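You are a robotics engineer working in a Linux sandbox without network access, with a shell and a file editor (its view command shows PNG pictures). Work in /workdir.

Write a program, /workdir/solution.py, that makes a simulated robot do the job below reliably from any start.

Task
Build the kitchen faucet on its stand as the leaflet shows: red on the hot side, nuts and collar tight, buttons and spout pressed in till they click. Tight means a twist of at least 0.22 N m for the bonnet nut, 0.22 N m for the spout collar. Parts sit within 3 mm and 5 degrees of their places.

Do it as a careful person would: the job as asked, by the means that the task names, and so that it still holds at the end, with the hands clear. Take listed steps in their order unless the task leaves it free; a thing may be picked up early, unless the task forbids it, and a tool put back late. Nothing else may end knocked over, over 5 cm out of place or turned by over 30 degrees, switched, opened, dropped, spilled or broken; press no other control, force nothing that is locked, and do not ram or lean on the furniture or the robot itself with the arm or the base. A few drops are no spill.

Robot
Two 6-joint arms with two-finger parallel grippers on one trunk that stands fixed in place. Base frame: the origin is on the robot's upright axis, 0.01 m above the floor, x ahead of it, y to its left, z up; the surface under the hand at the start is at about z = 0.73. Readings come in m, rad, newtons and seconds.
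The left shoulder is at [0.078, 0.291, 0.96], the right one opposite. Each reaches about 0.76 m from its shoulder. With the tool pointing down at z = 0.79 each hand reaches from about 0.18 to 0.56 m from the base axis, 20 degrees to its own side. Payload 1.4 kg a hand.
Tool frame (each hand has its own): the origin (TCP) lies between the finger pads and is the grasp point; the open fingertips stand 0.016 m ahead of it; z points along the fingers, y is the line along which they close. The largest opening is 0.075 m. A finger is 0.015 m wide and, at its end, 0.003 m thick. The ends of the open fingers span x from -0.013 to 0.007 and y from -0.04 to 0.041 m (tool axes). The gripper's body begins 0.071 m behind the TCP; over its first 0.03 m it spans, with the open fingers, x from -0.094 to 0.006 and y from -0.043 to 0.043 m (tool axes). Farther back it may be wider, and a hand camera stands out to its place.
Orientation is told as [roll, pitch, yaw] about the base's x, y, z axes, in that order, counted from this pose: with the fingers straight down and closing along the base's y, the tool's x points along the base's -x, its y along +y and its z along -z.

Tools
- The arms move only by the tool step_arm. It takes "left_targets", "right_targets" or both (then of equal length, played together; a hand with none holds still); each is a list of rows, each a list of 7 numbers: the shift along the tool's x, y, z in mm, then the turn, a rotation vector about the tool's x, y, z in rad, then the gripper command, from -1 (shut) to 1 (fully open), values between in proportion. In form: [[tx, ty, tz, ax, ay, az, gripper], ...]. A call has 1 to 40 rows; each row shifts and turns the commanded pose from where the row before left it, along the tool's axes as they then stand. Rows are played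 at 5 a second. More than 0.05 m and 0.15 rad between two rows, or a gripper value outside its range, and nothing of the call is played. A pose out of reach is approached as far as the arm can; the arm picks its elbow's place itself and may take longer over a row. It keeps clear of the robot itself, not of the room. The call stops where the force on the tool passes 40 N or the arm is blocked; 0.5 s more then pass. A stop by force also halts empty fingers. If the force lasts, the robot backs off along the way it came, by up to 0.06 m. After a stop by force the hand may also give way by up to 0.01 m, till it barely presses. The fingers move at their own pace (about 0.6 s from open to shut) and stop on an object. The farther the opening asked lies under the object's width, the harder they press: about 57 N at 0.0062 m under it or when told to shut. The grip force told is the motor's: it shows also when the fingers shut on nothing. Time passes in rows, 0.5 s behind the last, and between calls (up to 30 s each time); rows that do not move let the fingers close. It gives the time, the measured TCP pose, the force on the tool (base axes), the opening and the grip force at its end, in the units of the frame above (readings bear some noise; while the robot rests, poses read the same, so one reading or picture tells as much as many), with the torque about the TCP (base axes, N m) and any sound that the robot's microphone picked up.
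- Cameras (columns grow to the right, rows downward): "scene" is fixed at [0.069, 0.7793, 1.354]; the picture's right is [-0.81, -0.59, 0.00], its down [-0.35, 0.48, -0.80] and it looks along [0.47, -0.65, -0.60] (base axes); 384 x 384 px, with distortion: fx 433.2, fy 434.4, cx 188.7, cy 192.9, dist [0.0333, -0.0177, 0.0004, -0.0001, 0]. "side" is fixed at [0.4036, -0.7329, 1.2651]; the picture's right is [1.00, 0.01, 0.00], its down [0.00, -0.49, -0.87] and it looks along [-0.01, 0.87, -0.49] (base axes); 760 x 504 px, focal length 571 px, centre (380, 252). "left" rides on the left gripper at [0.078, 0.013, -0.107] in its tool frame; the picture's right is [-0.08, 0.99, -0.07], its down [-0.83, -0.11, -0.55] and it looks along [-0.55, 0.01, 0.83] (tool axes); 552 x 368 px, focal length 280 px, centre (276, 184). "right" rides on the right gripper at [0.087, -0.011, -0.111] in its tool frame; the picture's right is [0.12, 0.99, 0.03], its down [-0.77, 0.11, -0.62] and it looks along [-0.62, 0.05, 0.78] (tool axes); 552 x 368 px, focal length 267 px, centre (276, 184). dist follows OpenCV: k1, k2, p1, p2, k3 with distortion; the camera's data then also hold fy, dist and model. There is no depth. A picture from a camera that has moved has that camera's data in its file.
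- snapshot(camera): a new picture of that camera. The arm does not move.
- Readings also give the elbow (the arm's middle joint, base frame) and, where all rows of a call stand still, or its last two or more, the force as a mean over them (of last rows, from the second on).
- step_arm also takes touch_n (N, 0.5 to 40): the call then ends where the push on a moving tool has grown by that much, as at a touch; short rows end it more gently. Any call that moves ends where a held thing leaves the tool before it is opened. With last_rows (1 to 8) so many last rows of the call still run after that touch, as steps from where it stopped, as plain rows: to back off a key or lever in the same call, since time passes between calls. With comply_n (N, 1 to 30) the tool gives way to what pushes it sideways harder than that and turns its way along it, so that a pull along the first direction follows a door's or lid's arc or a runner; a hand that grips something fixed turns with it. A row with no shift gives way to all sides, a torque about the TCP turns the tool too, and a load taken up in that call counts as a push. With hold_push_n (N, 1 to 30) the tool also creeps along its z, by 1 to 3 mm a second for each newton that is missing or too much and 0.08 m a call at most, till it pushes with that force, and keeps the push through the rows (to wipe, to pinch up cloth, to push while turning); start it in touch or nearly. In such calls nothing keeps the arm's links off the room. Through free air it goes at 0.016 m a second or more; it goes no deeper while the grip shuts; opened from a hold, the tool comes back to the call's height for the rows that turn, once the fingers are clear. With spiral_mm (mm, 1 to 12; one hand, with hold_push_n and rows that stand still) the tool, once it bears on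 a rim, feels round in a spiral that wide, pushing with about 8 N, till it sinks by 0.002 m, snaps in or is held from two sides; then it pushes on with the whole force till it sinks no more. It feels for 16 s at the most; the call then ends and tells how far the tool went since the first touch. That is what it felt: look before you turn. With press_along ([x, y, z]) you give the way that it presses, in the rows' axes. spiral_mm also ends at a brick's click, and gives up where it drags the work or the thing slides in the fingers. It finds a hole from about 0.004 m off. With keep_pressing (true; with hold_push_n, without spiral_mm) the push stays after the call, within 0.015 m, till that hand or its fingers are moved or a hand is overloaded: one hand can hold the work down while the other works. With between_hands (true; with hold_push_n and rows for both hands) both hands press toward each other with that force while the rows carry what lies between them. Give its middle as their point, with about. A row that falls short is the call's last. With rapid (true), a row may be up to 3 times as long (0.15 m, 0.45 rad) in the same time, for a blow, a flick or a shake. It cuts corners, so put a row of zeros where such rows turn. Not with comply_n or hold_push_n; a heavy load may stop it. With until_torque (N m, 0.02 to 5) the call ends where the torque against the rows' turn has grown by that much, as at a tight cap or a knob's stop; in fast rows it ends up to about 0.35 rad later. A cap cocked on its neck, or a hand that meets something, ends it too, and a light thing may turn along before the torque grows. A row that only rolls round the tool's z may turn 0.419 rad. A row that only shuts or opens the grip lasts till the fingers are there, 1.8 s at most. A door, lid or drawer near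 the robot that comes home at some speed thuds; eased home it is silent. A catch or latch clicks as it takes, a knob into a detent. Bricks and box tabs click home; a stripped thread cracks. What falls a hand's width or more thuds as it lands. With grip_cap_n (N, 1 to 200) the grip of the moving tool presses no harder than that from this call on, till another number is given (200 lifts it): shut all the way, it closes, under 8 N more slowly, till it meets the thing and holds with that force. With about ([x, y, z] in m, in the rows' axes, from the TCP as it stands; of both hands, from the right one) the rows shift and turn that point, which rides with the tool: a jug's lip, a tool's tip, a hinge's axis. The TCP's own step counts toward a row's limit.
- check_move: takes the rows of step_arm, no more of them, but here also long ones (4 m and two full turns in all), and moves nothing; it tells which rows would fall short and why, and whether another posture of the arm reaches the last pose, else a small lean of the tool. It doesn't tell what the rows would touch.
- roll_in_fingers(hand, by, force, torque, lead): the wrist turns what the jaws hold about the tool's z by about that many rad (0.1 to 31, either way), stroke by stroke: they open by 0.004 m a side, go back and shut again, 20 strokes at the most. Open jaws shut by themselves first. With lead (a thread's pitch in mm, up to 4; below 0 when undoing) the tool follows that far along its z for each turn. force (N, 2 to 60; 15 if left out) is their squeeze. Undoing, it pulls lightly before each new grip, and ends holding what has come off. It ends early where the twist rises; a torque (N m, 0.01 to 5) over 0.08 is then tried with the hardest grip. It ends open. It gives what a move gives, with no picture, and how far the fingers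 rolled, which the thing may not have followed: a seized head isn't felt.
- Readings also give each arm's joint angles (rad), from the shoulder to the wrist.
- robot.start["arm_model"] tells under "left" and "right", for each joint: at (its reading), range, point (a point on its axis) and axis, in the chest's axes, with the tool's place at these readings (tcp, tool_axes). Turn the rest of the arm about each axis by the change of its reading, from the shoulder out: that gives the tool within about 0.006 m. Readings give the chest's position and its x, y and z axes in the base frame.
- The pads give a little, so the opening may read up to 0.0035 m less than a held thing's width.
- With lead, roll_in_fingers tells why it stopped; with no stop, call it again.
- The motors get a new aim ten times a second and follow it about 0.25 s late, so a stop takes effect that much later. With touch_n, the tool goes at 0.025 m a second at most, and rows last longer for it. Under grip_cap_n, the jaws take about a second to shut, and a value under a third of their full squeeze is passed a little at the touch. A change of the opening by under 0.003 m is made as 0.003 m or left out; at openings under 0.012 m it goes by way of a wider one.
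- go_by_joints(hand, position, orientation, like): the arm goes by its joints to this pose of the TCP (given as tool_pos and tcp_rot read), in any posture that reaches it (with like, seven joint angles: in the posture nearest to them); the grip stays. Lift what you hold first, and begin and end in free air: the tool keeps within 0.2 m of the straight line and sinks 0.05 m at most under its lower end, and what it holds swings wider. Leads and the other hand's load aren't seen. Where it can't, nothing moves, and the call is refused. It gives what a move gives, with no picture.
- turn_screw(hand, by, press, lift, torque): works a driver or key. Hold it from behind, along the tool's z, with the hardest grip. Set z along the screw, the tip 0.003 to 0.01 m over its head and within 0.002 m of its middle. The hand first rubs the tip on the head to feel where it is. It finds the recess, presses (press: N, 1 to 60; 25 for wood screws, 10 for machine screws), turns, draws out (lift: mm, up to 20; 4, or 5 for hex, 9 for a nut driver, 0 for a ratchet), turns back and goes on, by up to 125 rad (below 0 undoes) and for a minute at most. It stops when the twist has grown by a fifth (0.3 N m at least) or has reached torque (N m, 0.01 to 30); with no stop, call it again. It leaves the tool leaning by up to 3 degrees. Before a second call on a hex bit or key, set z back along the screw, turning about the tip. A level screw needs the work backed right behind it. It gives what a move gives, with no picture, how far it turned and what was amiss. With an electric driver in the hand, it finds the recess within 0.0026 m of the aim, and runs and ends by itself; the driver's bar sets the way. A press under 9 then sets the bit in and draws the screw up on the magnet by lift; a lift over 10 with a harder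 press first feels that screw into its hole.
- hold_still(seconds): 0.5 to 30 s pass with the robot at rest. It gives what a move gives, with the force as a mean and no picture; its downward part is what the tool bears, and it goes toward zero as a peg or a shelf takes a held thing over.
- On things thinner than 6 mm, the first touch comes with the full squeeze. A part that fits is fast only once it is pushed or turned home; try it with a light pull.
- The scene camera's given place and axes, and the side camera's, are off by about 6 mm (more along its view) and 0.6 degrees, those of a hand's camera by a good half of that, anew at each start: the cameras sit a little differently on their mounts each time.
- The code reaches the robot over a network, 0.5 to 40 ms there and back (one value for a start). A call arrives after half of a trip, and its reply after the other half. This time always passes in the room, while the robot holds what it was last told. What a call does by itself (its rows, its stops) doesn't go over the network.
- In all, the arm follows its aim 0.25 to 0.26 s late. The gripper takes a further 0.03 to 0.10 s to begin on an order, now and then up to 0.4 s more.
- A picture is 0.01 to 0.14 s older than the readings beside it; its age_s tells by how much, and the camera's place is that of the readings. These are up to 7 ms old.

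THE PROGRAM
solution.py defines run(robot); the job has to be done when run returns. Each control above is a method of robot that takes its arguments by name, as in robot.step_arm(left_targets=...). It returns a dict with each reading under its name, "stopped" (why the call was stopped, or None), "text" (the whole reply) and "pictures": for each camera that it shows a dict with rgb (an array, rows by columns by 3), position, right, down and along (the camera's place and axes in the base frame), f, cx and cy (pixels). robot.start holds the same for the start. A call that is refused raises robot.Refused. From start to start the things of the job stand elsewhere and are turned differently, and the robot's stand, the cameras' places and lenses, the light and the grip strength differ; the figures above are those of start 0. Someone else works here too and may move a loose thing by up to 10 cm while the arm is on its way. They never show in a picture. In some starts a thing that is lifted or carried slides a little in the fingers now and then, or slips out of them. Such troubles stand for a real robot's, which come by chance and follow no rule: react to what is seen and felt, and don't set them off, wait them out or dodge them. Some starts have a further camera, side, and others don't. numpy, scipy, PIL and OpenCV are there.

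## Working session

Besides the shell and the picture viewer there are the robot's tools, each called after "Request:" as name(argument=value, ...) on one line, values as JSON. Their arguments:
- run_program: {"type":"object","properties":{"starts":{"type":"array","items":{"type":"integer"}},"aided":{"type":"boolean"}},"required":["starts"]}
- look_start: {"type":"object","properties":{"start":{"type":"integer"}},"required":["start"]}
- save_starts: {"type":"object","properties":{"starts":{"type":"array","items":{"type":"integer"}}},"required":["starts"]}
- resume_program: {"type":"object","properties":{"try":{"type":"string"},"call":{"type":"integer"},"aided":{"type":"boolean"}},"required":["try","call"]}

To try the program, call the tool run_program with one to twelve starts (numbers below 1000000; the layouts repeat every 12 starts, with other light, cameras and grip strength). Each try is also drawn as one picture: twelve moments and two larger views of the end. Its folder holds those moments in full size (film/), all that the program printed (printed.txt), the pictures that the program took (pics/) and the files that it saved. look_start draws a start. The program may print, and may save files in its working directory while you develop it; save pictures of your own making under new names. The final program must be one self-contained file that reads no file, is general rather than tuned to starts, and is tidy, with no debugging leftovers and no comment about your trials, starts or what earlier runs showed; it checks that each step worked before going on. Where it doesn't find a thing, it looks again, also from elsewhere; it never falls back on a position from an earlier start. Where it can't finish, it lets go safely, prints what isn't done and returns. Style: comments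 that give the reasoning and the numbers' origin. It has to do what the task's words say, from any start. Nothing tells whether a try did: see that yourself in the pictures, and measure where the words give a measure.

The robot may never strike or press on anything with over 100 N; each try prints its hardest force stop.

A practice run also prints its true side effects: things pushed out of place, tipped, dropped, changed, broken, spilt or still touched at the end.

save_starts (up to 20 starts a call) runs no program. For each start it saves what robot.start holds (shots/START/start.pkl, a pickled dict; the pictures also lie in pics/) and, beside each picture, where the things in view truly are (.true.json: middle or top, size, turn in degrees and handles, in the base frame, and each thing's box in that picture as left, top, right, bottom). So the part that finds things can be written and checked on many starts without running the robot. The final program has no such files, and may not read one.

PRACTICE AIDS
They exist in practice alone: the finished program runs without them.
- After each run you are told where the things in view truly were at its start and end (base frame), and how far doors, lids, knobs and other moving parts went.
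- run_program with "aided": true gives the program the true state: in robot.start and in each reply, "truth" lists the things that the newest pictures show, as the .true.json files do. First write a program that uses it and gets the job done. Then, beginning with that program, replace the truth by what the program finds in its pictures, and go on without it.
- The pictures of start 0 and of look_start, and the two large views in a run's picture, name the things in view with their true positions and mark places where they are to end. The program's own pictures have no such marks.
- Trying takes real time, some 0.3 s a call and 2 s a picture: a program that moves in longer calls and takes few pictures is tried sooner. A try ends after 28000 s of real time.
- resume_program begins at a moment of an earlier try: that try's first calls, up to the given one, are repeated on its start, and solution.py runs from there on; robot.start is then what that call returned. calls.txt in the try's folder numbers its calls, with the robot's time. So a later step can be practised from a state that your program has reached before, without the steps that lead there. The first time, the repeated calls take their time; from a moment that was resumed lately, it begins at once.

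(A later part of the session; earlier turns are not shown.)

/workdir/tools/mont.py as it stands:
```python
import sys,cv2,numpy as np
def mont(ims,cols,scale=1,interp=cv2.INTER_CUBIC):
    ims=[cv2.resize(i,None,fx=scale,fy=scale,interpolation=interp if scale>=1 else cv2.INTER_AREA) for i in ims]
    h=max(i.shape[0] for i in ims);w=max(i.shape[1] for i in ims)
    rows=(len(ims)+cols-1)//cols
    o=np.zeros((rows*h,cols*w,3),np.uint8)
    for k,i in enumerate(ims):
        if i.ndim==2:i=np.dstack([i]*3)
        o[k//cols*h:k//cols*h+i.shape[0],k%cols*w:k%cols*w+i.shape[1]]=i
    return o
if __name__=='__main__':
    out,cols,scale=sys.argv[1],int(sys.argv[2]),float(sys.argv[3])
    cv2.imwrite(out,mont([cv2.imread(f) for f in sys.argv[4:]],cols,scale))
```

View /workdir/v/a.png

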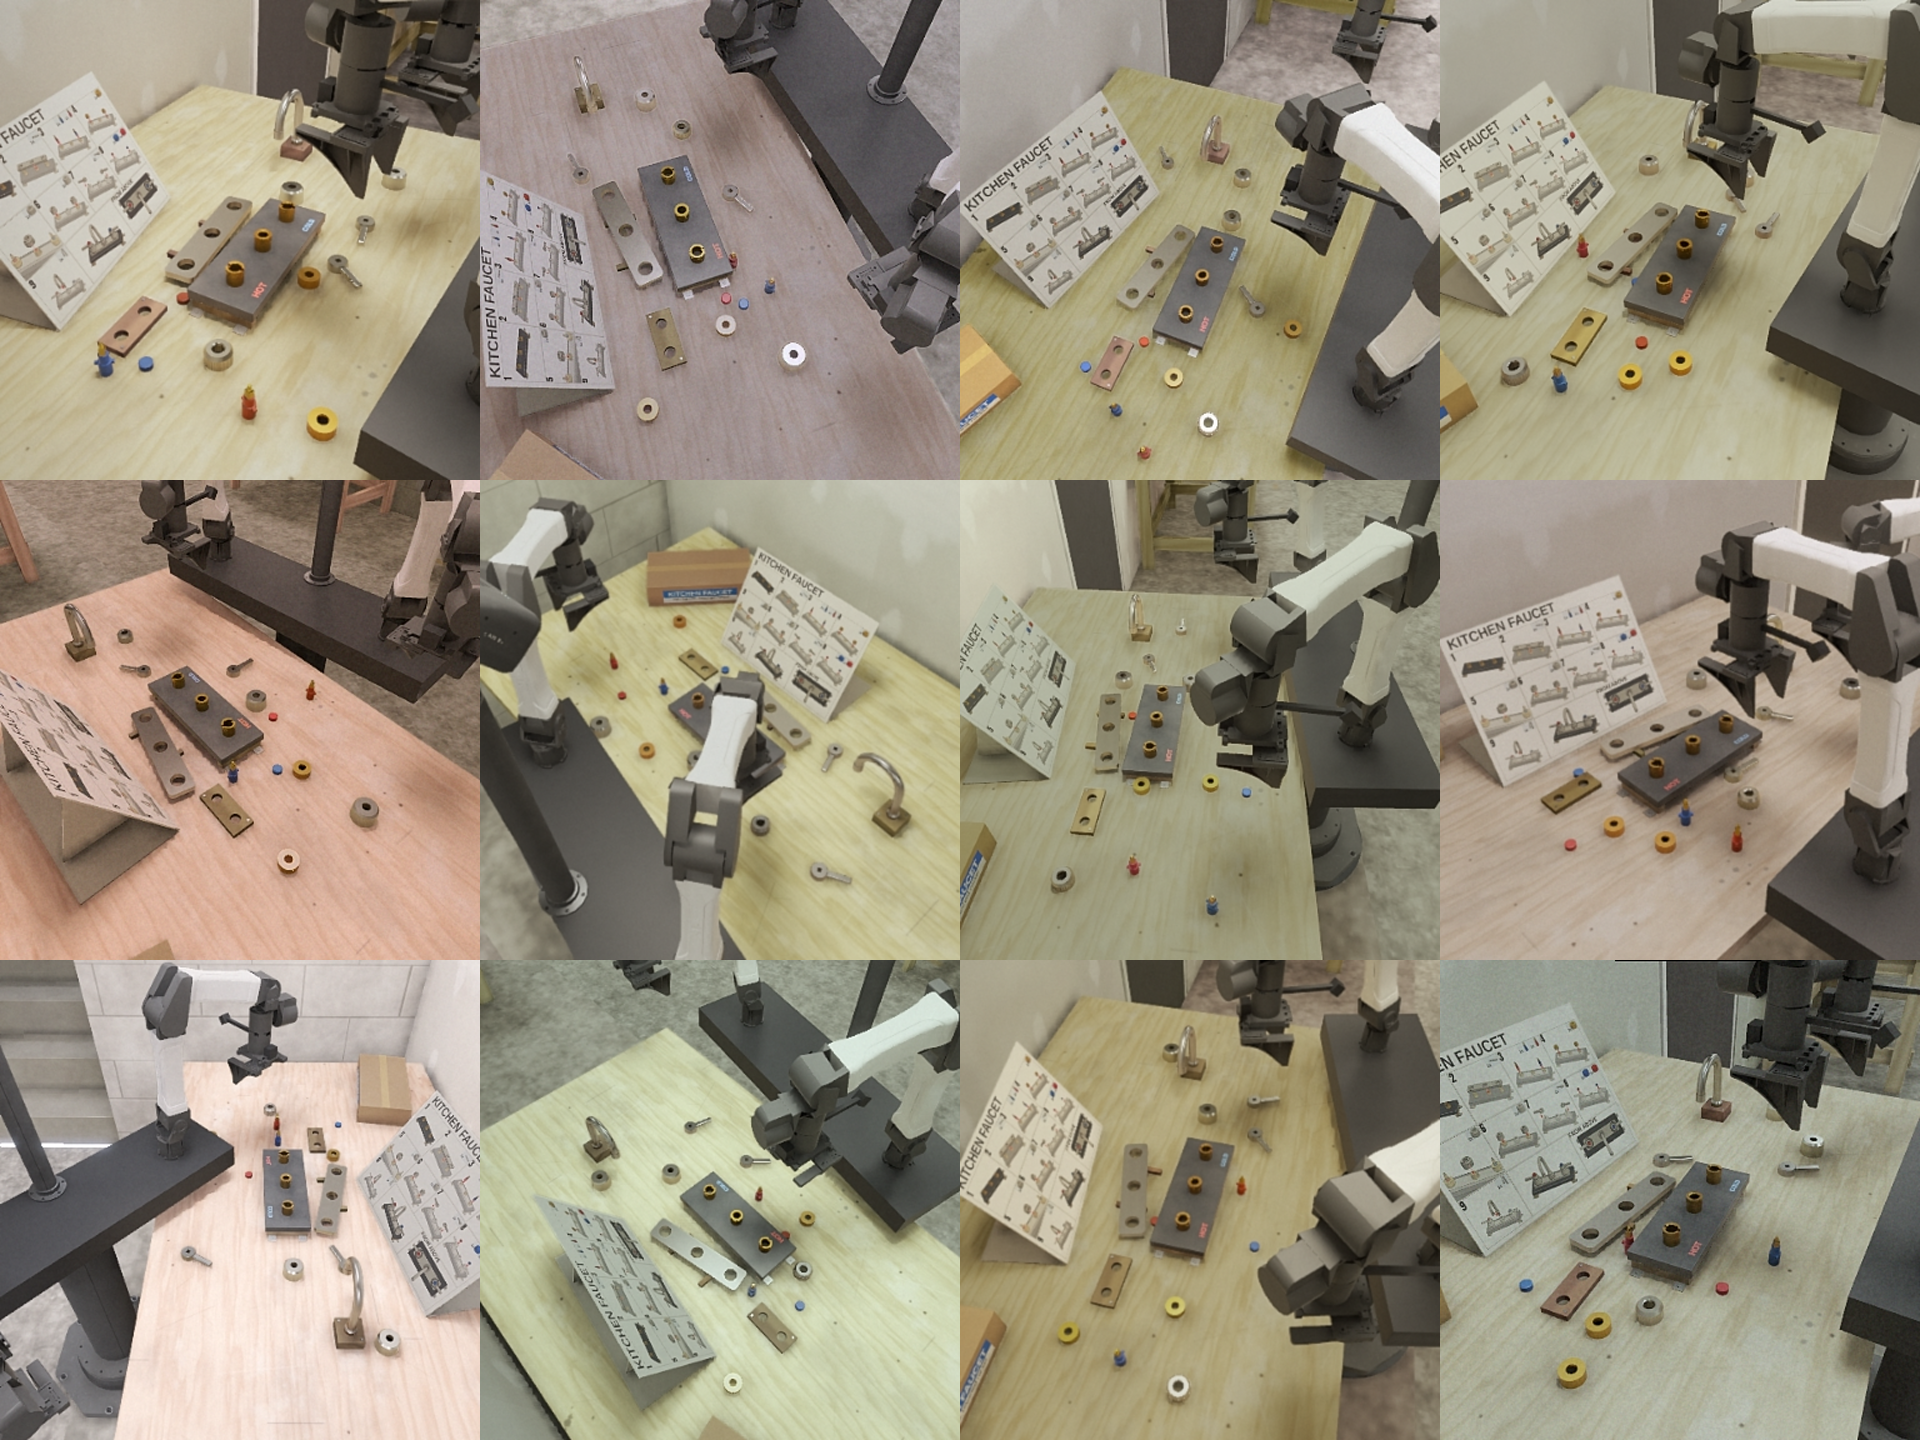

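View /workdir/v/b.png

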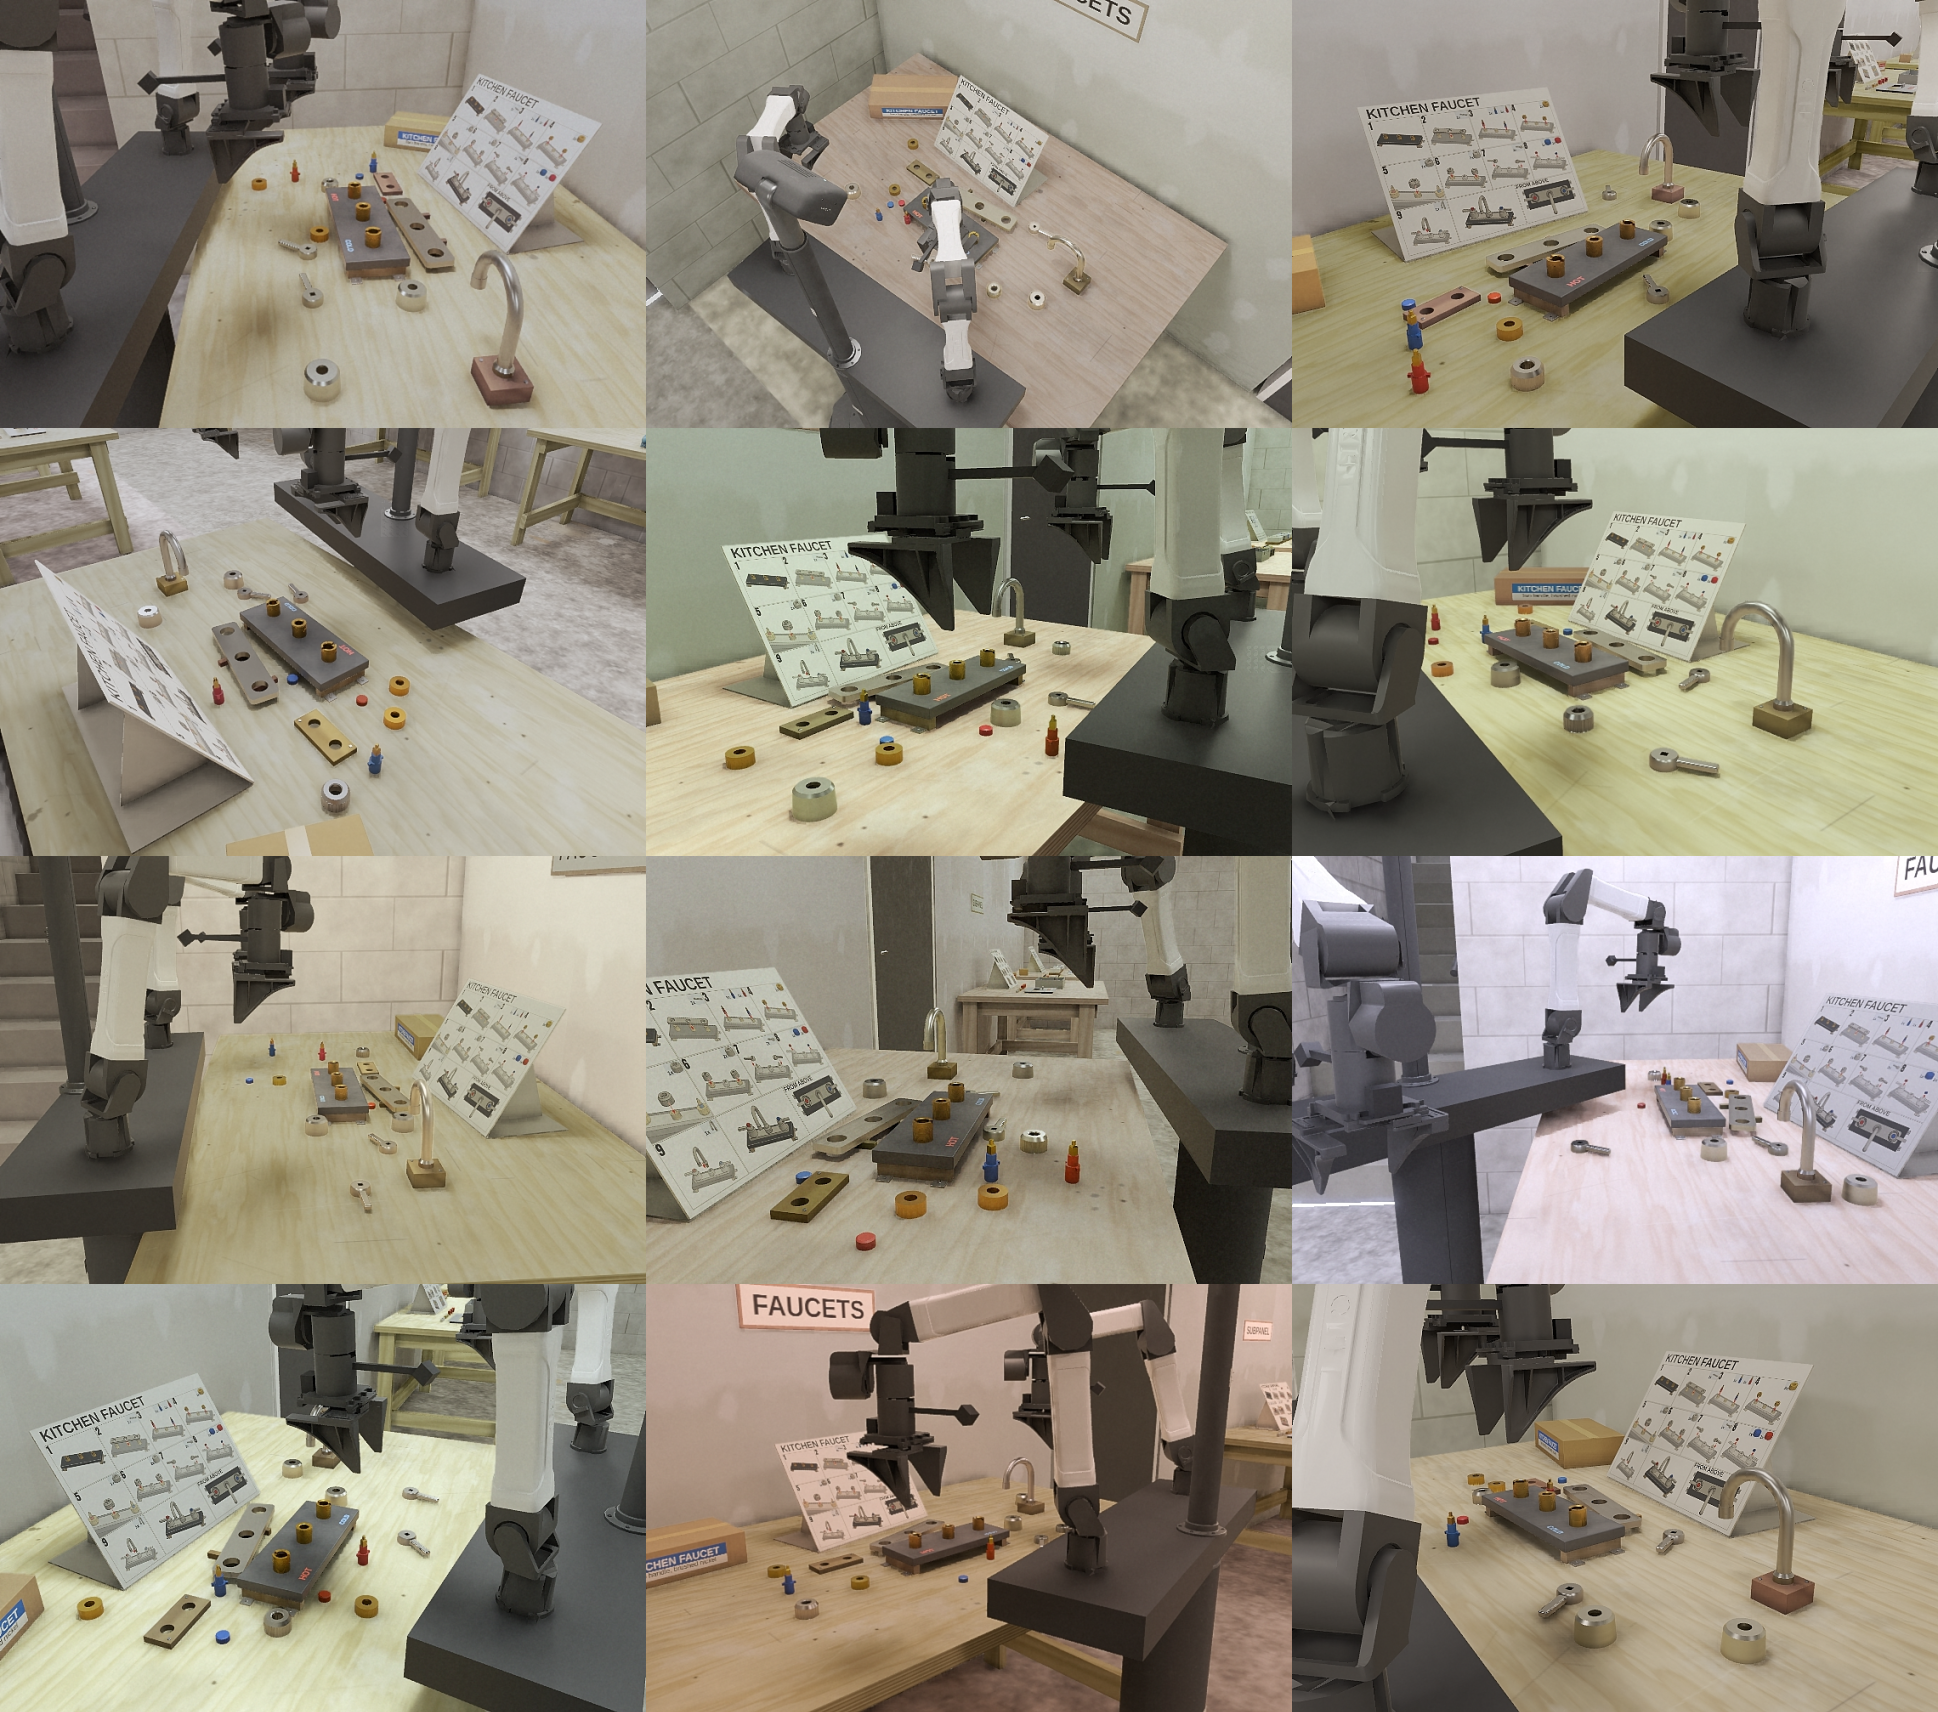

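```bash
cd /workdir; cat > lib0.py <<'E'
import numpy as np, pickle, time
from scipy.spatial.transform import Rotation as Rot
R0=np.diag([-1.,1,-1])
def rpy(r): return Rot.from_euler('xyz',r).as_matrix()@R0
def torpy(R): return Rot.from_matrix(R@R0).as_euler('xyz')
LOG=[]
class Arm:
    def __init__(s,robot,h):
        s.r=robot;s.h=h;s.last=robot.start;s.g=1.
        s.cp,s.cR=s.p.copy(),s.R.copy()
    @property
    def p(s): return np.array(s.last[s.h+'_tool_pos'])
    @property
    def R(s): return rpy(s.last[s.h+'_tcp_rot'])
    def rows(s,p,R,step=.045,ang=.14):
        d=np.array(p)-s.cp; w=Rot.from_matrix(s.cR.T@R).as_rotvec()
        n=max(1,int(np.ceil(max(np.linalg.norm(d)/step,np.linalg.norm(w)/ang))))
        out=[];Rk=s.cR
        for k in range(n):
            out.append([*(Rk.T@d/n*1000),*(w/n),s.g]); Rk=Rk@Rot.from_rotvec(w/n).as_matrix()
        return [[float(x) for x in r] for r in out]
    def go(s,p,R,step=.045,**kw):
        rows=s.rows(p,R,step)
        s.last=s.r.step_arm(**{s.h+'_targets':rows},**kw)
        s.cp,s.cR=np.array(p,float),R
        print(s.h,'go',np.round(p,3),'err mm',np.round((s.p-s.cp)*1000,1),'deg',np.round(np.degrees(Rot.from_matrix(s.R@R.T).as_rotvec()),1),s.last['stopped'],s.last[s.h+'_wrist_force'],s.last['time'])
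        return s.last
    def snap(s,cam=None):
        r=s.r.snapshot(camera=cam or s.h); LOG.append(r); return r
def save():
    pickle.dump(LOG,open('log.pkl','wb'))
E
cat lib0.py > solution.py; cat >> solution.py <<'E'
def run(robot):
    print([a for a in dir(robot) if not a.startswith('_')])
    L=Arm(robot,'left')
    print(robot.start.get('truth'))
    r=L.go([.45,.25,1.0],rpy([0,0,0])); print(r['text'],r.keys(),r['pictures'].keys())
    r=L.snap(); print(r['text'],r.keys(),r.get('truth'))
    L.go([.55,.25,1.05],rpy([0,-.6,0])); L.snap()
    L.go([.65,.25,1.02],rpy([0,-.7,0])); L.snap()
    L.go([.68,.32,1.0],rpy([0,-.7,0])); L.snap()
    L.go([.70,.18,1.0],rpy([0,-.7,0])); L.snap()
    L.go([.67,.18,.9],rpy([0,-.7,0])); L.snap()
    L.go([.65,.32,.9],rpy([0,-.7,0])); L.snap()
    L.snap('side')
    L.go([.52,.21,.88],rpy([0,0,0])); L.snap()
    L.go([.53,.21,.84],rpy([0,0,0])); L.snap()
    L.go([.54,.11,.84],rpy([0,0,0])); L.snap()
    L.go([.41,.1,.80],rpy([0,0,0])); L.snap()
    L.go([.41,.36,.84],rpy([0,0,0])); L.snap()
    L.go([.35,.41,.83],rpy([0,0,0])); L.snap()
    save()
E
```

```text
(no output)
```

Request:
run_program(starts=[0], aided=true)

```text
start 0: the program ran to its end; ended at 16 s after 27 calls; force stops 0; side effects: none; picture: runs/002_start0/film.png
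truly, at the start (base frame, m): deck plate middle [0.591, 0.14, 0.748], turned -79.0 degrees; hot cartridge middle [0.318, 0.411, 0.761], turned 73.0 degrees; trim bell middle [0.548, -0.078, 0.747], turned -118.0 degrees; faucet lever middle [0.342, 0.079, 0.738], turned 149.0 degrees; cold cartridge middle [0.525, 0.473, 0.761], turned -48.0 degrees; trim bell middle [0.397, -0.263, 0.747], turned 13.0 degrees; faucet lever middle [0.37, -0.053, 0.738], turned 108.0 degrees; bonnet nut middle [0.229, 0.372, 0.739], turned -168.0 degrees; hot button middle [0.532, 0.294, 0.736], turned -15.0 degrees; bonnet nut middle [0.386, 0.131, 0.739], turned -21.0 degrees; cold button middle [0.486, 0.432, 0.736], turned -110.0 degrees; spout collar middle [0.408, 0.36, 0.743], turned -81.0 degrees; gooseneck spout middle [0.637, -0.205, 0.821], turned -173.0 degrees
truly, at the end (base frame, m): deck plate middle [0.591, 0.14, 0.748], turned -79.0 degrees; hot cartridge middle [0.318, 0.411, 0.761], turned 73.0 degrees; trim bell middle [0.548, -0.078, 0.747], turned -118.0 degrees; faucet lever middle [0.342, 0.079, 0.738], turned 149.0 degrees; cold cartridge middle [0.525, 0.473, 0.761], turned -48.0 degrees; trim bell middle [0.397, -0.263, 0.747], turned 13.0 degrees; faucet lever middle [0.37, -0.053, 0.738], turned 108.0 degrees; bonnet nut middle [0.229, 0.372, 0.739], turned -168.0 degrees; hot button middle [0.532, 0.294, 0.736], turned -15.0 degrees; bonnet nut middle [0.386, 0.131, 0.739], turned -21.0 degrees; cold button middle [0.486, 0.432, 0.736], turned -110.0 degrees; spout collar middle [0.408, 0.36, 0.743], turned -81.0 degrees; gooseneck spout middle [0.637, -0.205, 0.821], turned -173.0 degrees
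0.791]}, {'name': 'trim bell', 'centre': [0.397, -0.263, 0.747], 'size': [0.051, 0.051, 0.033], 'yaw': 13.0, 'tilt': 0, 'foot_top_z': [0.73, 0.763]}, {'name': 'faucet lever', 'centre': [0.37, -0.053, 0.738], 'size': [0.089, 0.038, 0.016], 'yaw': 108.0, 'tilt': 0, 'foot_top_z': [0.73, 0.746]}, {'name': 'bonnet nut', 'centre': [0.229, 0.372, 0.739], 'size': [0.038, 0.038, 0.018], 'yaw': -168.0, 'tilt': 0, 'foot_top_z': [0.73, 0.748]}, {'name': 'hot button', 'centre': [0.532, 0.294, 0.736], 'size': [0.022, 0.022, 0.011], 'yaw': -15.0, 'tilt': 0, 'foot_top_z': [0.73, 0.741]}, {'name': 'bonnet nut', 'centre': [0.386, 0.131, 0.739], 'size': [0.038, 0.038, 0.018], 'yaw': -21.0, 'tilt': 0, 'foot_top_z': [0.73, 0.748]}, {'name': 'cold button', 'centre': [0.486, 0.432, 0.736], 'size': [0.022, 0.022, 0.011], 'yaw': -110.0, 'tilt': 0, 'foot_top_z': [0.73, 0.741]}, {'name': 'spout collar', 'centre': [0.408, 0.36, 0.743], 'size': [0.042, 0.042, 0.026], 'yaw': -81.0, 'tilt': 0, 'foot_top_z': [0.73, 0.756]}, {'name': 'gooseneck spout', 'centre': [0.637, -0.205, 0.821], 'size': [0.028, 0.135, 0.178], 'yaw': -173.0, 'tilt': 1, 'foot_top_z': [0.731, 0.911]}, {'name': 'leaflet', 'centre': [0.789, 0.292, 0.859], 'size': [0.408, 0.187, 0.258], 'yaw': -74.0, 'tilt': 0, 'foot_top_z': [0.73, 0.988]}]
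left go [0.55 0.25 1.05] err mm [-40.  -20.1 -12.7] deg [-1.   3.1  0. ] None [4.9, -1.0, 3.3] 3.0
left go [0.65 0.25 1.02] err mm [-41.3 -21.9  -2.4] deg [-0.9  0.7 -0.1] None [-5.8, 0.0, -2.7] 4.3
left go [0.68 0.32 1.  ] err mm [-37.4  -9.8   0.4] deg [ 0.  -0.2  2.2] None [-7.5, 1.0, -2.6] 5.2
left go [0.7  0.18 1.  ] err mm [-46.3  70.5   6.4] deg [-0.8 -1.9 -1.8] None [-4.1, 0.1, -1.4] 6.2
left go [0.67 0.18 0.9 ] err mm [-63.1  75.8 -34.3] deg [-0.1  5.9 -0.9] None [5.9, 0.0, -0.6] 7.3
left go [0.65 0.32 0.9 ] err mm [-47.6  77.3 -19.7] deg [-0.3  1.6  2. ] None [2.8, 1.5, -0.8] 8.6
left go [0.52 0.21 0.88] err mm [-43.8  72.4  -1.2] deg [-1.  -1.4 -0.8] None [-3.9, -0.1, -0.9] 10.3
left go [0.53 0.21 0.84] err mm [-48.6  72.9   4. ] deg [-0.9  0.2 -0.6] None [-0.6, -0.4, 0.6] 11.0
left go [0.54 0.11 0.84] err mm [-44.7  73.2   1.3] deg [-1.  -1.8 -1.7] None [-7.6, 1.4, -0.5] 12.1
left go [0.41 0.1  0.8 ] err mm [-56.5  76.9  -8.9] deg [ 0.4  3.1 -0.9] None [2.6, -0.9, -1.4] 13.4
left go [0.41 0.36 0.84] err mm [-41.3  75.1  -0.8] deg [ 0.7 -2.4  2.3] None [-2.8, -0.2, 0.8] 15.1
left go [0.35 0.41 0.83] err mm [-51.2  69.8  -8.4] deg [-1.1  1.9  2. ] None [1.3, 3.4, -0.5] 16.0
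```

```bash
cd /workdir; ls runs/002_start0 runs/002_start0/*/; cat runs/002_start0/calls.txt | cut -c1-250; cut -c1-400 runs/002_start0/printed.txt | head -60
```

```text
runs/002_start0:
calls.txt
film
film.png
log.pkl
pics
printed.txt
solution.py

runs/002_start0/film/:
00_0s.png
01_0s.png
02_5s.png
03_5s.png
04_5s.png
05_10s.png
06_10s.png
07_16s.png
08_16s.png
09_16s.png
10_16s.png
11_16s.png

runs/002_start0/pics/:
000_left.json
000_left.png
000_right.json
000_right.png
000_scene.json
000_scene.png
000_side.json
000_side.png
002_left.json
002_left.png
004_left.json
004_left.png
006_left.json
006_left.png
009_left.json
009_left.png
011_left.json
011_left.png
013_left.json
013_left.png
015_left.json
015_left.png
016_side.json
016_side.png
019_left.json
019_left.png
021_left.json
021_left.png
023_left.json
023_left.png
025_left.json
025_left.png
027_left.json
027_left.png
030_left.json
030_left.png
1 1.5 s step_arm
2 1.5 s snapshot
3 3.0 s step_arm
4 3.0 s snapshot
5 4.3 s step_arm
6 4.3 s snapshot
7 5.2 s step_arm
8 5.2 s snapshot
9 6.2 s step_arm
10 6.2 s snapshot
11 7.3 s step_arm
12 7.3 s snapshot
13 8.6 s step_arm
14 8.6 s snapshot
15 8.6 s snapshot
16 10.3 s step_arm
17 10.3 s snapshot
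18 11.0 s step_arm
19 11.0 s snapshot
20 12.1 s step_arm
21 12.1 s snapshot
22 13.4 s step_arm
23 13.4 s snapshot
24 15.1 s step_arm
25 15.1 s snapshot
26 16.0 s step_arm
27 16.0 s snapshot
['Refused', 'start']
[{'name': 'deck plate', 'centre': [0.591, 0.14, 0.748], 'size': [0.261, 0.058, 0.012], 'yaw': -79.0, 'tilt': 0, 'foot_top_z': [0.742, 0.754]}, {'name': 'hot cartridge', 'centre': [0.318, 0.411, 0.761], 'size': [0.02, 0.029, 0.061], 'yaw': 73.0, 'tilt': 0, 'foot_top_z': [0.73, 0.791]}, {'name': 'trim bell', 'centre': [0.548, -0.078, 0.747], 'size': [0.051, 0.051, 0.033], 'yaw': -118.0, 'tilt': 0, '
left go [0.45 0.25 1.  ] err mm [-34.  -18.8  -2.9] deg [-0.6 -0.9  0.6] None [-6.3, 0.0, -3.8] 1.5
time: 1.5
left_tool_pos: [0.416, 0.2312, 0.9971]
left_tcp_rot: [-0.01, -0.016, 0.01]
left_wrist_force: [-6.3, 0.0, -3.8]
left_ft_torque: [-0.07, -0.05, -0.01]
left_width: 0.075
left_finger_force: 0.0
left_joint angles: [0.166, 0.536, 0.0, 1.072, 1.517, 1.562, 0.176]
left_elbow: [0.213, 0.2741, 1.1873]
left hand out of reach, approached as far as the arm can: row 5 (row 5: joint 4 at its end (1 is at the shoulder); short by 0.036 m and 0.0 rad)
right_tool_pos: [0.2563, -0.085, 0.9913]
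right_tcp_rot: [0.014, 0.009, 0.016]
right_wrist_force: [0.3, -0.3, -0.2]
right_ft_torque: [-0.03, 0.0, 0.0]
right_width: 0.075
right_finger_force: 0.0
right_joint angles: [0.723, 0.192, 0.0, 1.571, 1.377, 1.555, 0.707]
right_elbow: [0.1132, -0.2531, 1.219]
left joints allow a turn about the tool's z of: [2.269, -1.92]
chest position: [0.0001, -0.0001, 0.96]
chest axes: [[1.0, 0.0, 0.0], [0.0, 1.0, 0.0], [0.0, 0.0, 1.0]] dict_keys(['stopped', 'text', 'time', 'left_tool_pos', 'left_tcp_rot', 'left_wrist_force', 'left_ft_torque', 'left_width', 'left_finger_force', 'left_joint angles', 'left_elbow', 'left hand out of reach, approached as far as the arm can', 'right_tool_pos', 'right_tcp_rot', 'right_wrist_force', 'right_ft_torque', 'right_width', 'right_
taken dict_keys(['stopped', 'text', 'taken', 'truth', 'pictures']) [{'name': 'deck plate', 'centre': [0.591, 0.14, 0.748], 'size': [0.261, 0.058, 0.012], 'yaw': -79.0, 'tilt': 0, 'foot_top_z': [0.742, 0.754]}, {'name': 'hot cartridge', 'centre': [0.318, 0.411, 0.761], 'size': [0.02, 0.029, 0.061], 'yaw': 73.0, 'tilt': 0, 'foot_top_z': [0.73, 0.791]}, {'name': 'trim bell', 'centre': [0.548, -0.078,
left go [0.55 0.25 1.05] err mm [-40.  -20.1 -12.7] deg [-1.   3.1  0. ] None [4.9, -1.0, 3.3] 3.0
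left go [0.65 0.25 1.02] err mm [-41.3 -21.9  -2.4] deg [-0.9  0.7 -0.1] None [-5.8, 0.0, -2.7] 4.3
left go [0.68 0.32 1.  ] err mm [-37.4  -9.8   0.4] deg [ 0.  -0.2  2.2] None [-7.5, 1.0, -2.6] 5.2
left go [0.7  0.18 1.  ] err mm [-46.3  70.5   6.4] deg [-0.8 -1.9 -1.8] None [-4.1, 0.1, -1.4] 6.2
left go [0.67 0.18 0.9 ] err mm [-63.1  75.8 -34.3] deg [-0.1  5.9 -0.9] None [5.9, 0.0, -0.6] 7.3
left go [0.65 0.32 0.9 ] err mm [-47.6  77.3 -19.7] deg [-0.3  1.6  2. ] None [2.8, 1.5, -0.8] 8.6
left go [0.52 0.21 0.88] err mm [-43.8  72.4  -1.2] deg [-1.  -1.4 -0.8] None [-3.9, -0.1, -0.9] 10.3
left go [0.53 0.21 0.84] err mm [-48.6  72.9   4. ] deg [-0.9  0.2 -0.6] None [-0.6, -0.4, 0.6] 11.0
left go [0.54 0.11 0.84] err mm [-44.7  73.2   1.3] deg [-1.  -1.8 -1.7] None [-7.6, 1.4, -0.5] 12.1
left go [0.41 0.1  0.8 ] err mm [-56.5  76.9  -8.9] deg [ 0.4  3.1 -0.9] None [2.6, -0.9, -1.4] 13.4
left go [0.41 0.36 0.84] err mm [-41.3  75.1  -0.8] deg [ 0.7 -2.4  2.3] None [-2.8, -0.2, 0.8] 15.1
left go [0.35 0.41 0.83] err mm [-51.2  69.8  -8.4] deg [-1.1  1.9  2. ] None [1.3, 3.4, -0.5] 16.0
```

```bash
cd /workdir; python3 - <<'E'
import cv2,sys
sys.path.insert(0,'tools')
from mont import mont
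ims=[cv2.imread(f'runs/002_start0/pics/{k:03d}_left.png')[::-1,::-1] for k in (6,9,11,13,15,19)]
cv2.imwrite('v/a.png',mont(ims,2,1.6))
E
```

```text
(no output)
```

View /workdir/v/a.png

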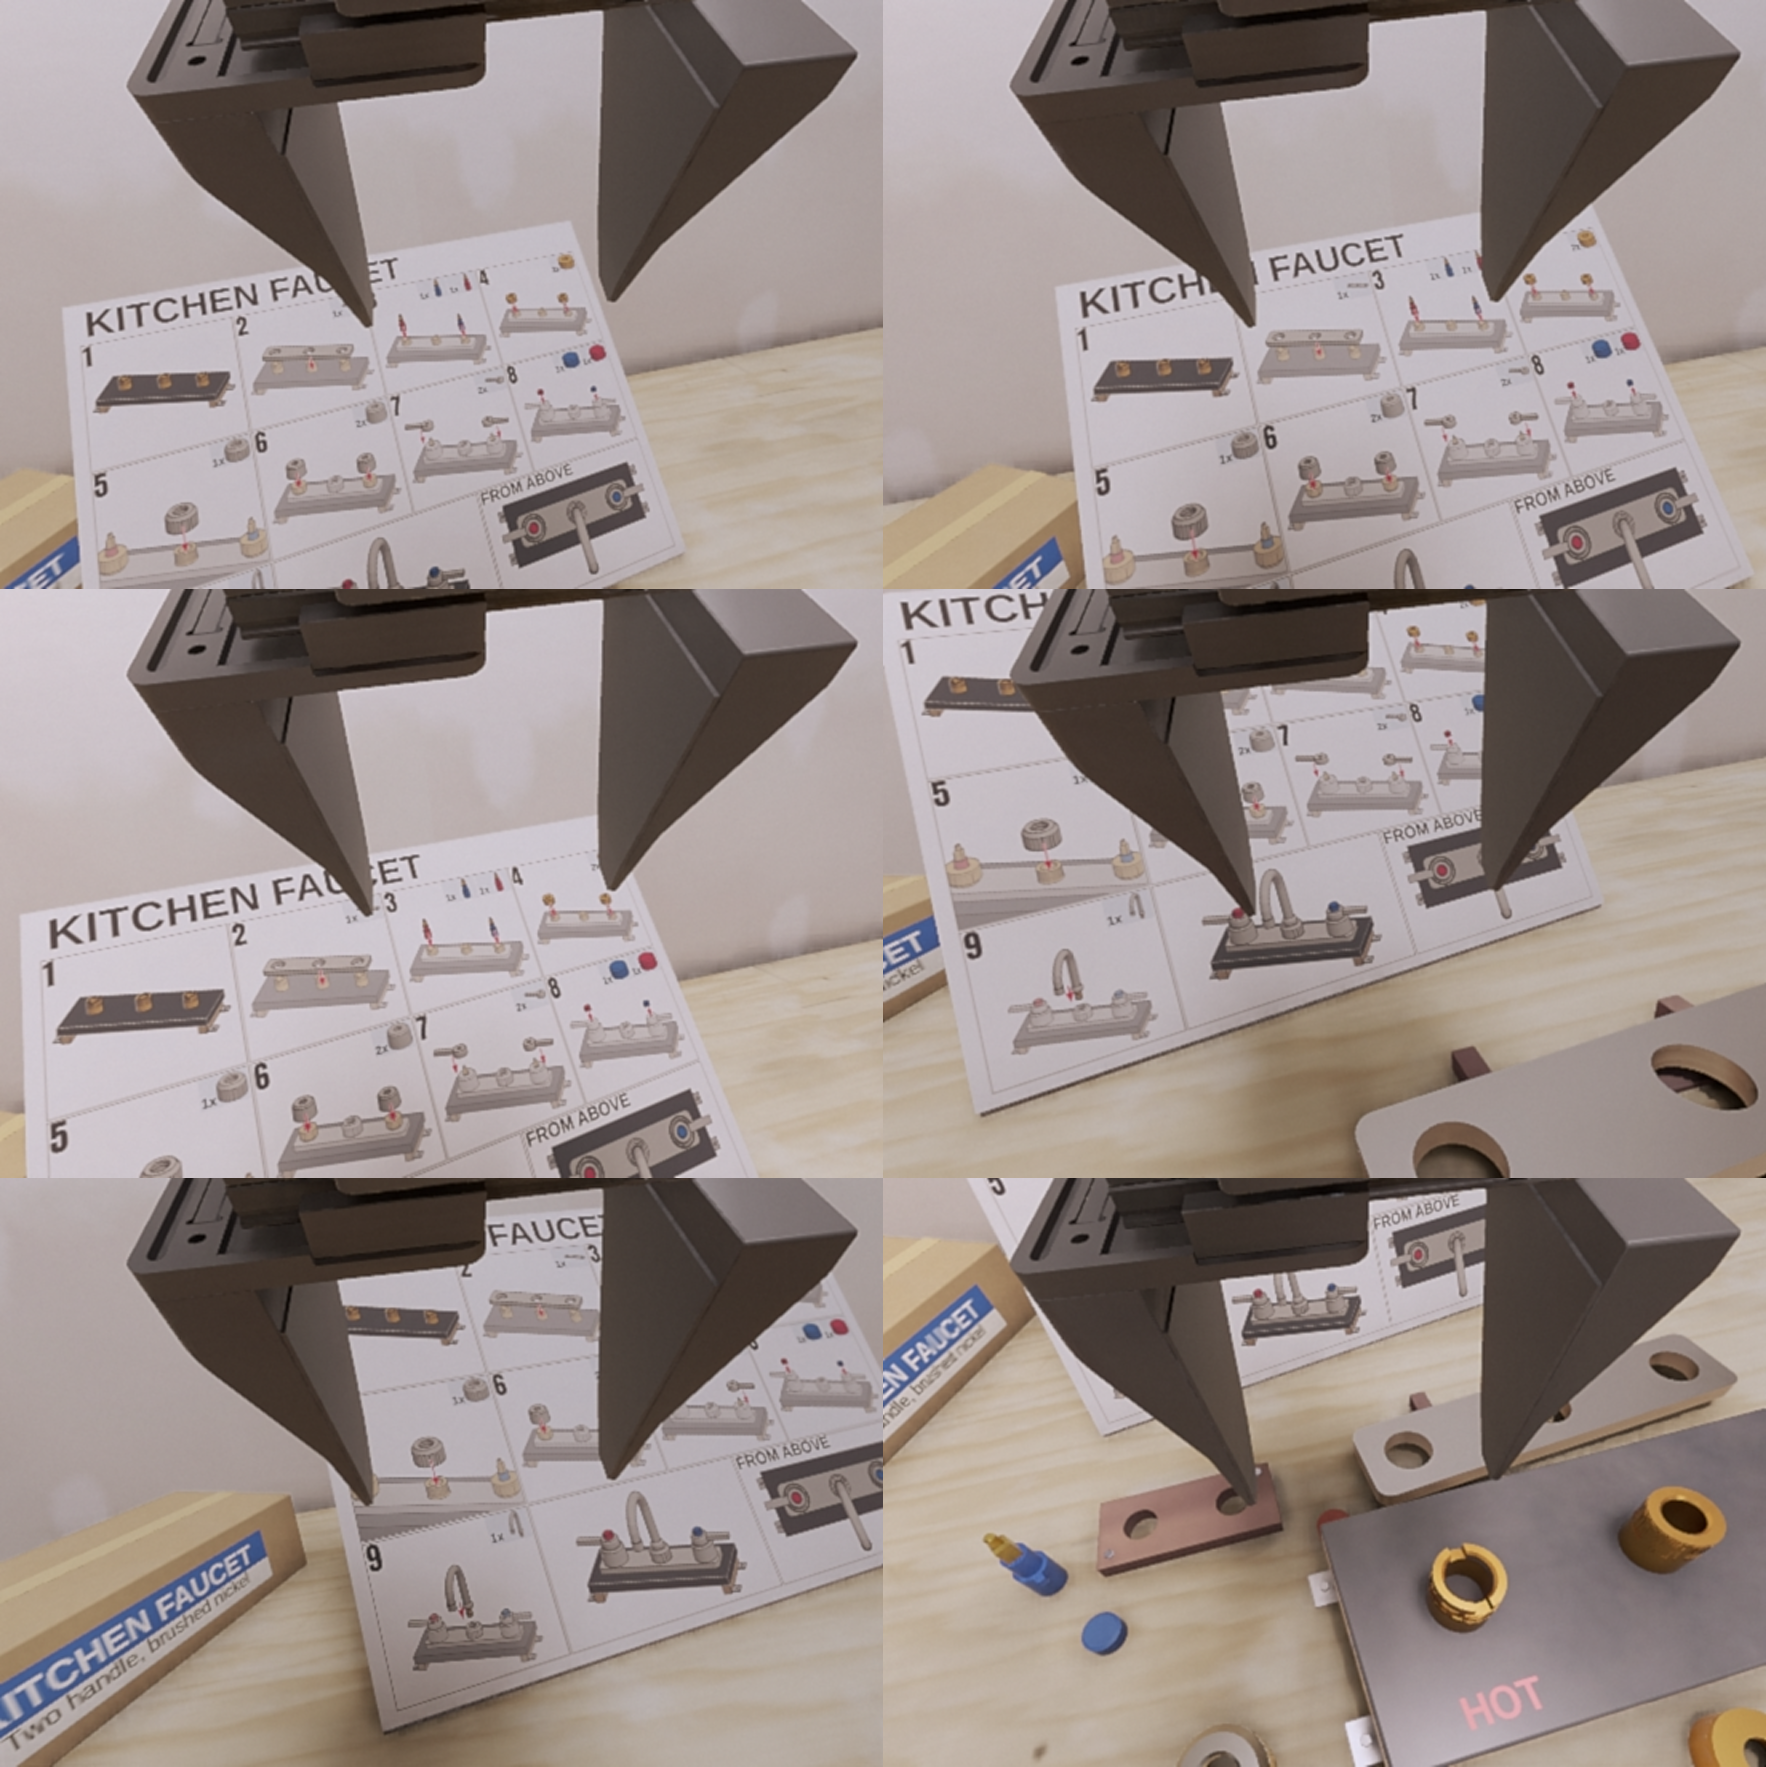

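```bash
cd /workdir; python3 - <<'E'
import cv2,sys
sys.path.insert(0,'tools')
from mont import mont
ims=[cv2.imread(f'runs/002_start0/pics/{k:03d}_left.png')[::-1,::-1][110:] for k in (21,23,25,27,30)]
cv2.imwrite('v/a.png',mont(ims,2,1.7))
E
```

```text
(no output)
```

View /workdir/v/a.png

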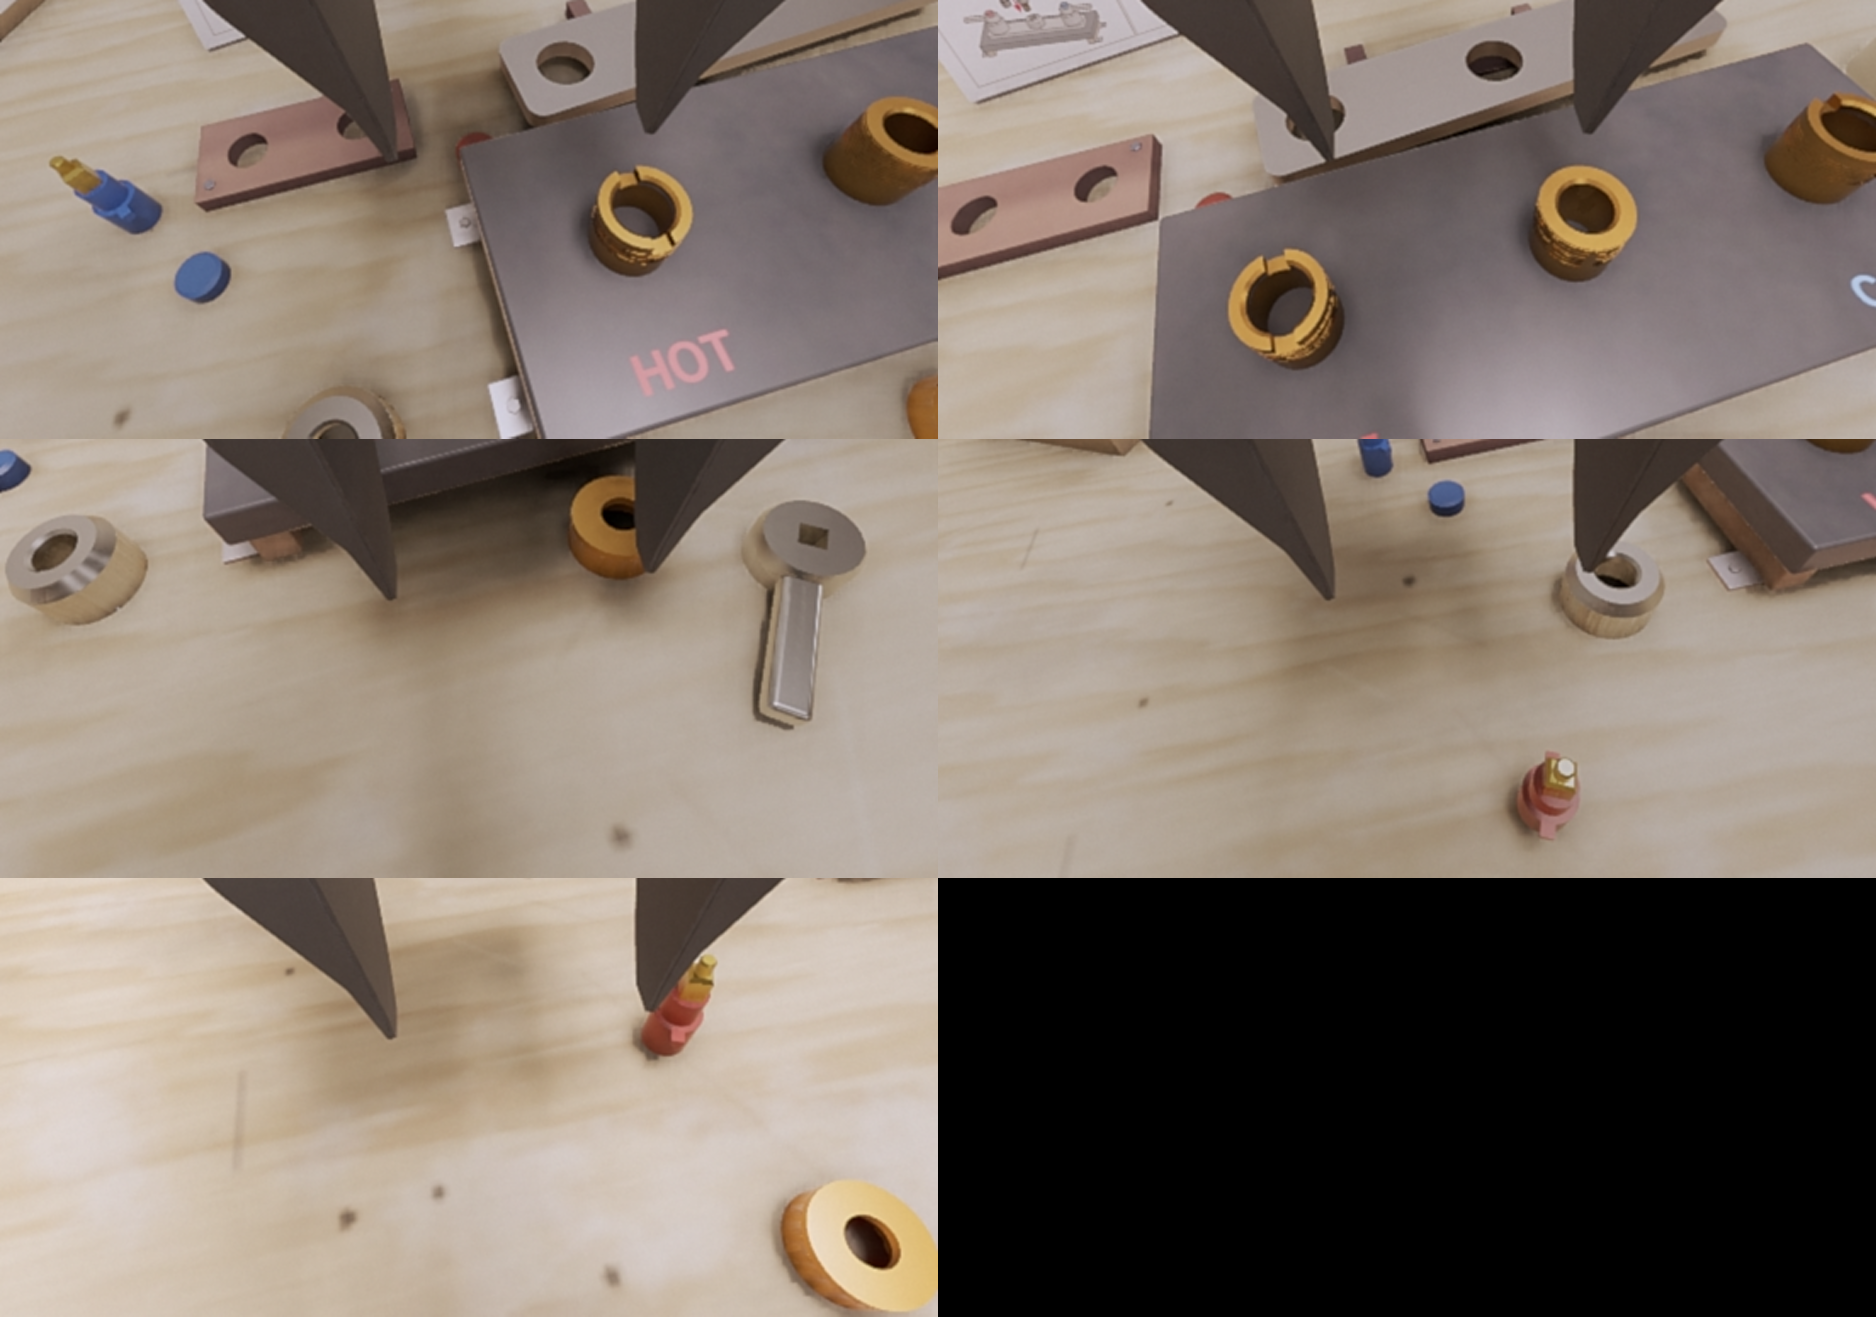

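Request:
save_starts(starts=[12,13,14,15,16,17,18,19,20,21,22,23,24,32,44,56,27,35,34,25])

```text
shots/12: start.pkl, pics/000_scene.true.json, pics/000_right.true.json, pics/000_left.true.json, pics/000_side.true.json
shots/13: start.pkl, pics/000_scene.true.json, pics/000_right.true.json, pics/000_left.true.json, pics/000_side.true.json
shots/14: start.pkl, pics/000_scene.true.json, pics/000_right.true.json, pics/000_left.true.json, pics/000_side.true.json
shots/15: start.pkl, pics/000_scene.true.json, pics/000_right.true.json, pics/000_left.true.json, pics/000_side.true.json
shots/16: start.pkl, pics/000_scene.true.json, pics/000_right.true.json, pics/000_left.true.json, pics/000_side.true.json
shots/17: start.pkl, pics/000_scene.true.json, pics/000_right.true.json, pics/000_left.true.json, pics/000_side.true.json
shots/18: start.pkl, pics/000_scene.true.json, pics/000_right.true.json, pics/000_left.true.json, pics/000_side.true.json
shots/19: start.pkl, pics/000_scene.true.json, pics/000_right.true.json, pics/000_left.true.json, pics/000_side.true.json
shots/20: start.pkl, pics/000_scene.true.json, pics/000_right.true.json, pics/000_left.true.json, pics/000_side.true.json
shots/21: start.pkl, pics/000_scene.true.json, pics/000_right.true.json, pics/000_left.true.json, pics/000_side.true.json
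shots/22: start.pkl, pics/000_scene.true.json, pics/000_right.true.json, pics/000_left.true.json, pics/000_side.true.json
shots/23: start.pkl, pics/000_scene.true.json, pics/000_right.true.json, pics/000_left.true.json, pics/000_side.true.json
shots/24: start.pkl, pics/000_scene.true.json, pics/000_right.true.json, pics/000_left.true.json, pics/000_side.true.json
shots/32: start.pkl, pics/000_scene.true.json, pics/000_right.true.json, pics/000_left.true.json, pics/000_side.true.json
shots/44: start.pkl, pics/000_scene.true.json, pics/000_right.true.json, pics/000_left.true.json, pics/000_side.true.json
shots/56: start.pkl, pics/000_scene.true.json, pics/000_right.true.json, pics/000_left.true.json, pics/000_side.true.json
shots/27: start.pkl, pics/000_scene.true.json, pics/000_right.true.json, pics/000_left.true.json, pics/000_side.true.json
shots/35: start.pkl, pics/000_scene.true.json, pics/000_right.true.json, pics/000_left.true.json, pics/000_side.true.json
shots/34: start.pkl, pics/000_scene.true.json, pics/000_right.true.json, pics/000_left.true.json, pics/000_side.true.json
shots/25: start.pkl, pics/000_scene.true.json, pics/000_right.true.json, pics/000_left.true.json, pics/000_side.true.json
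```

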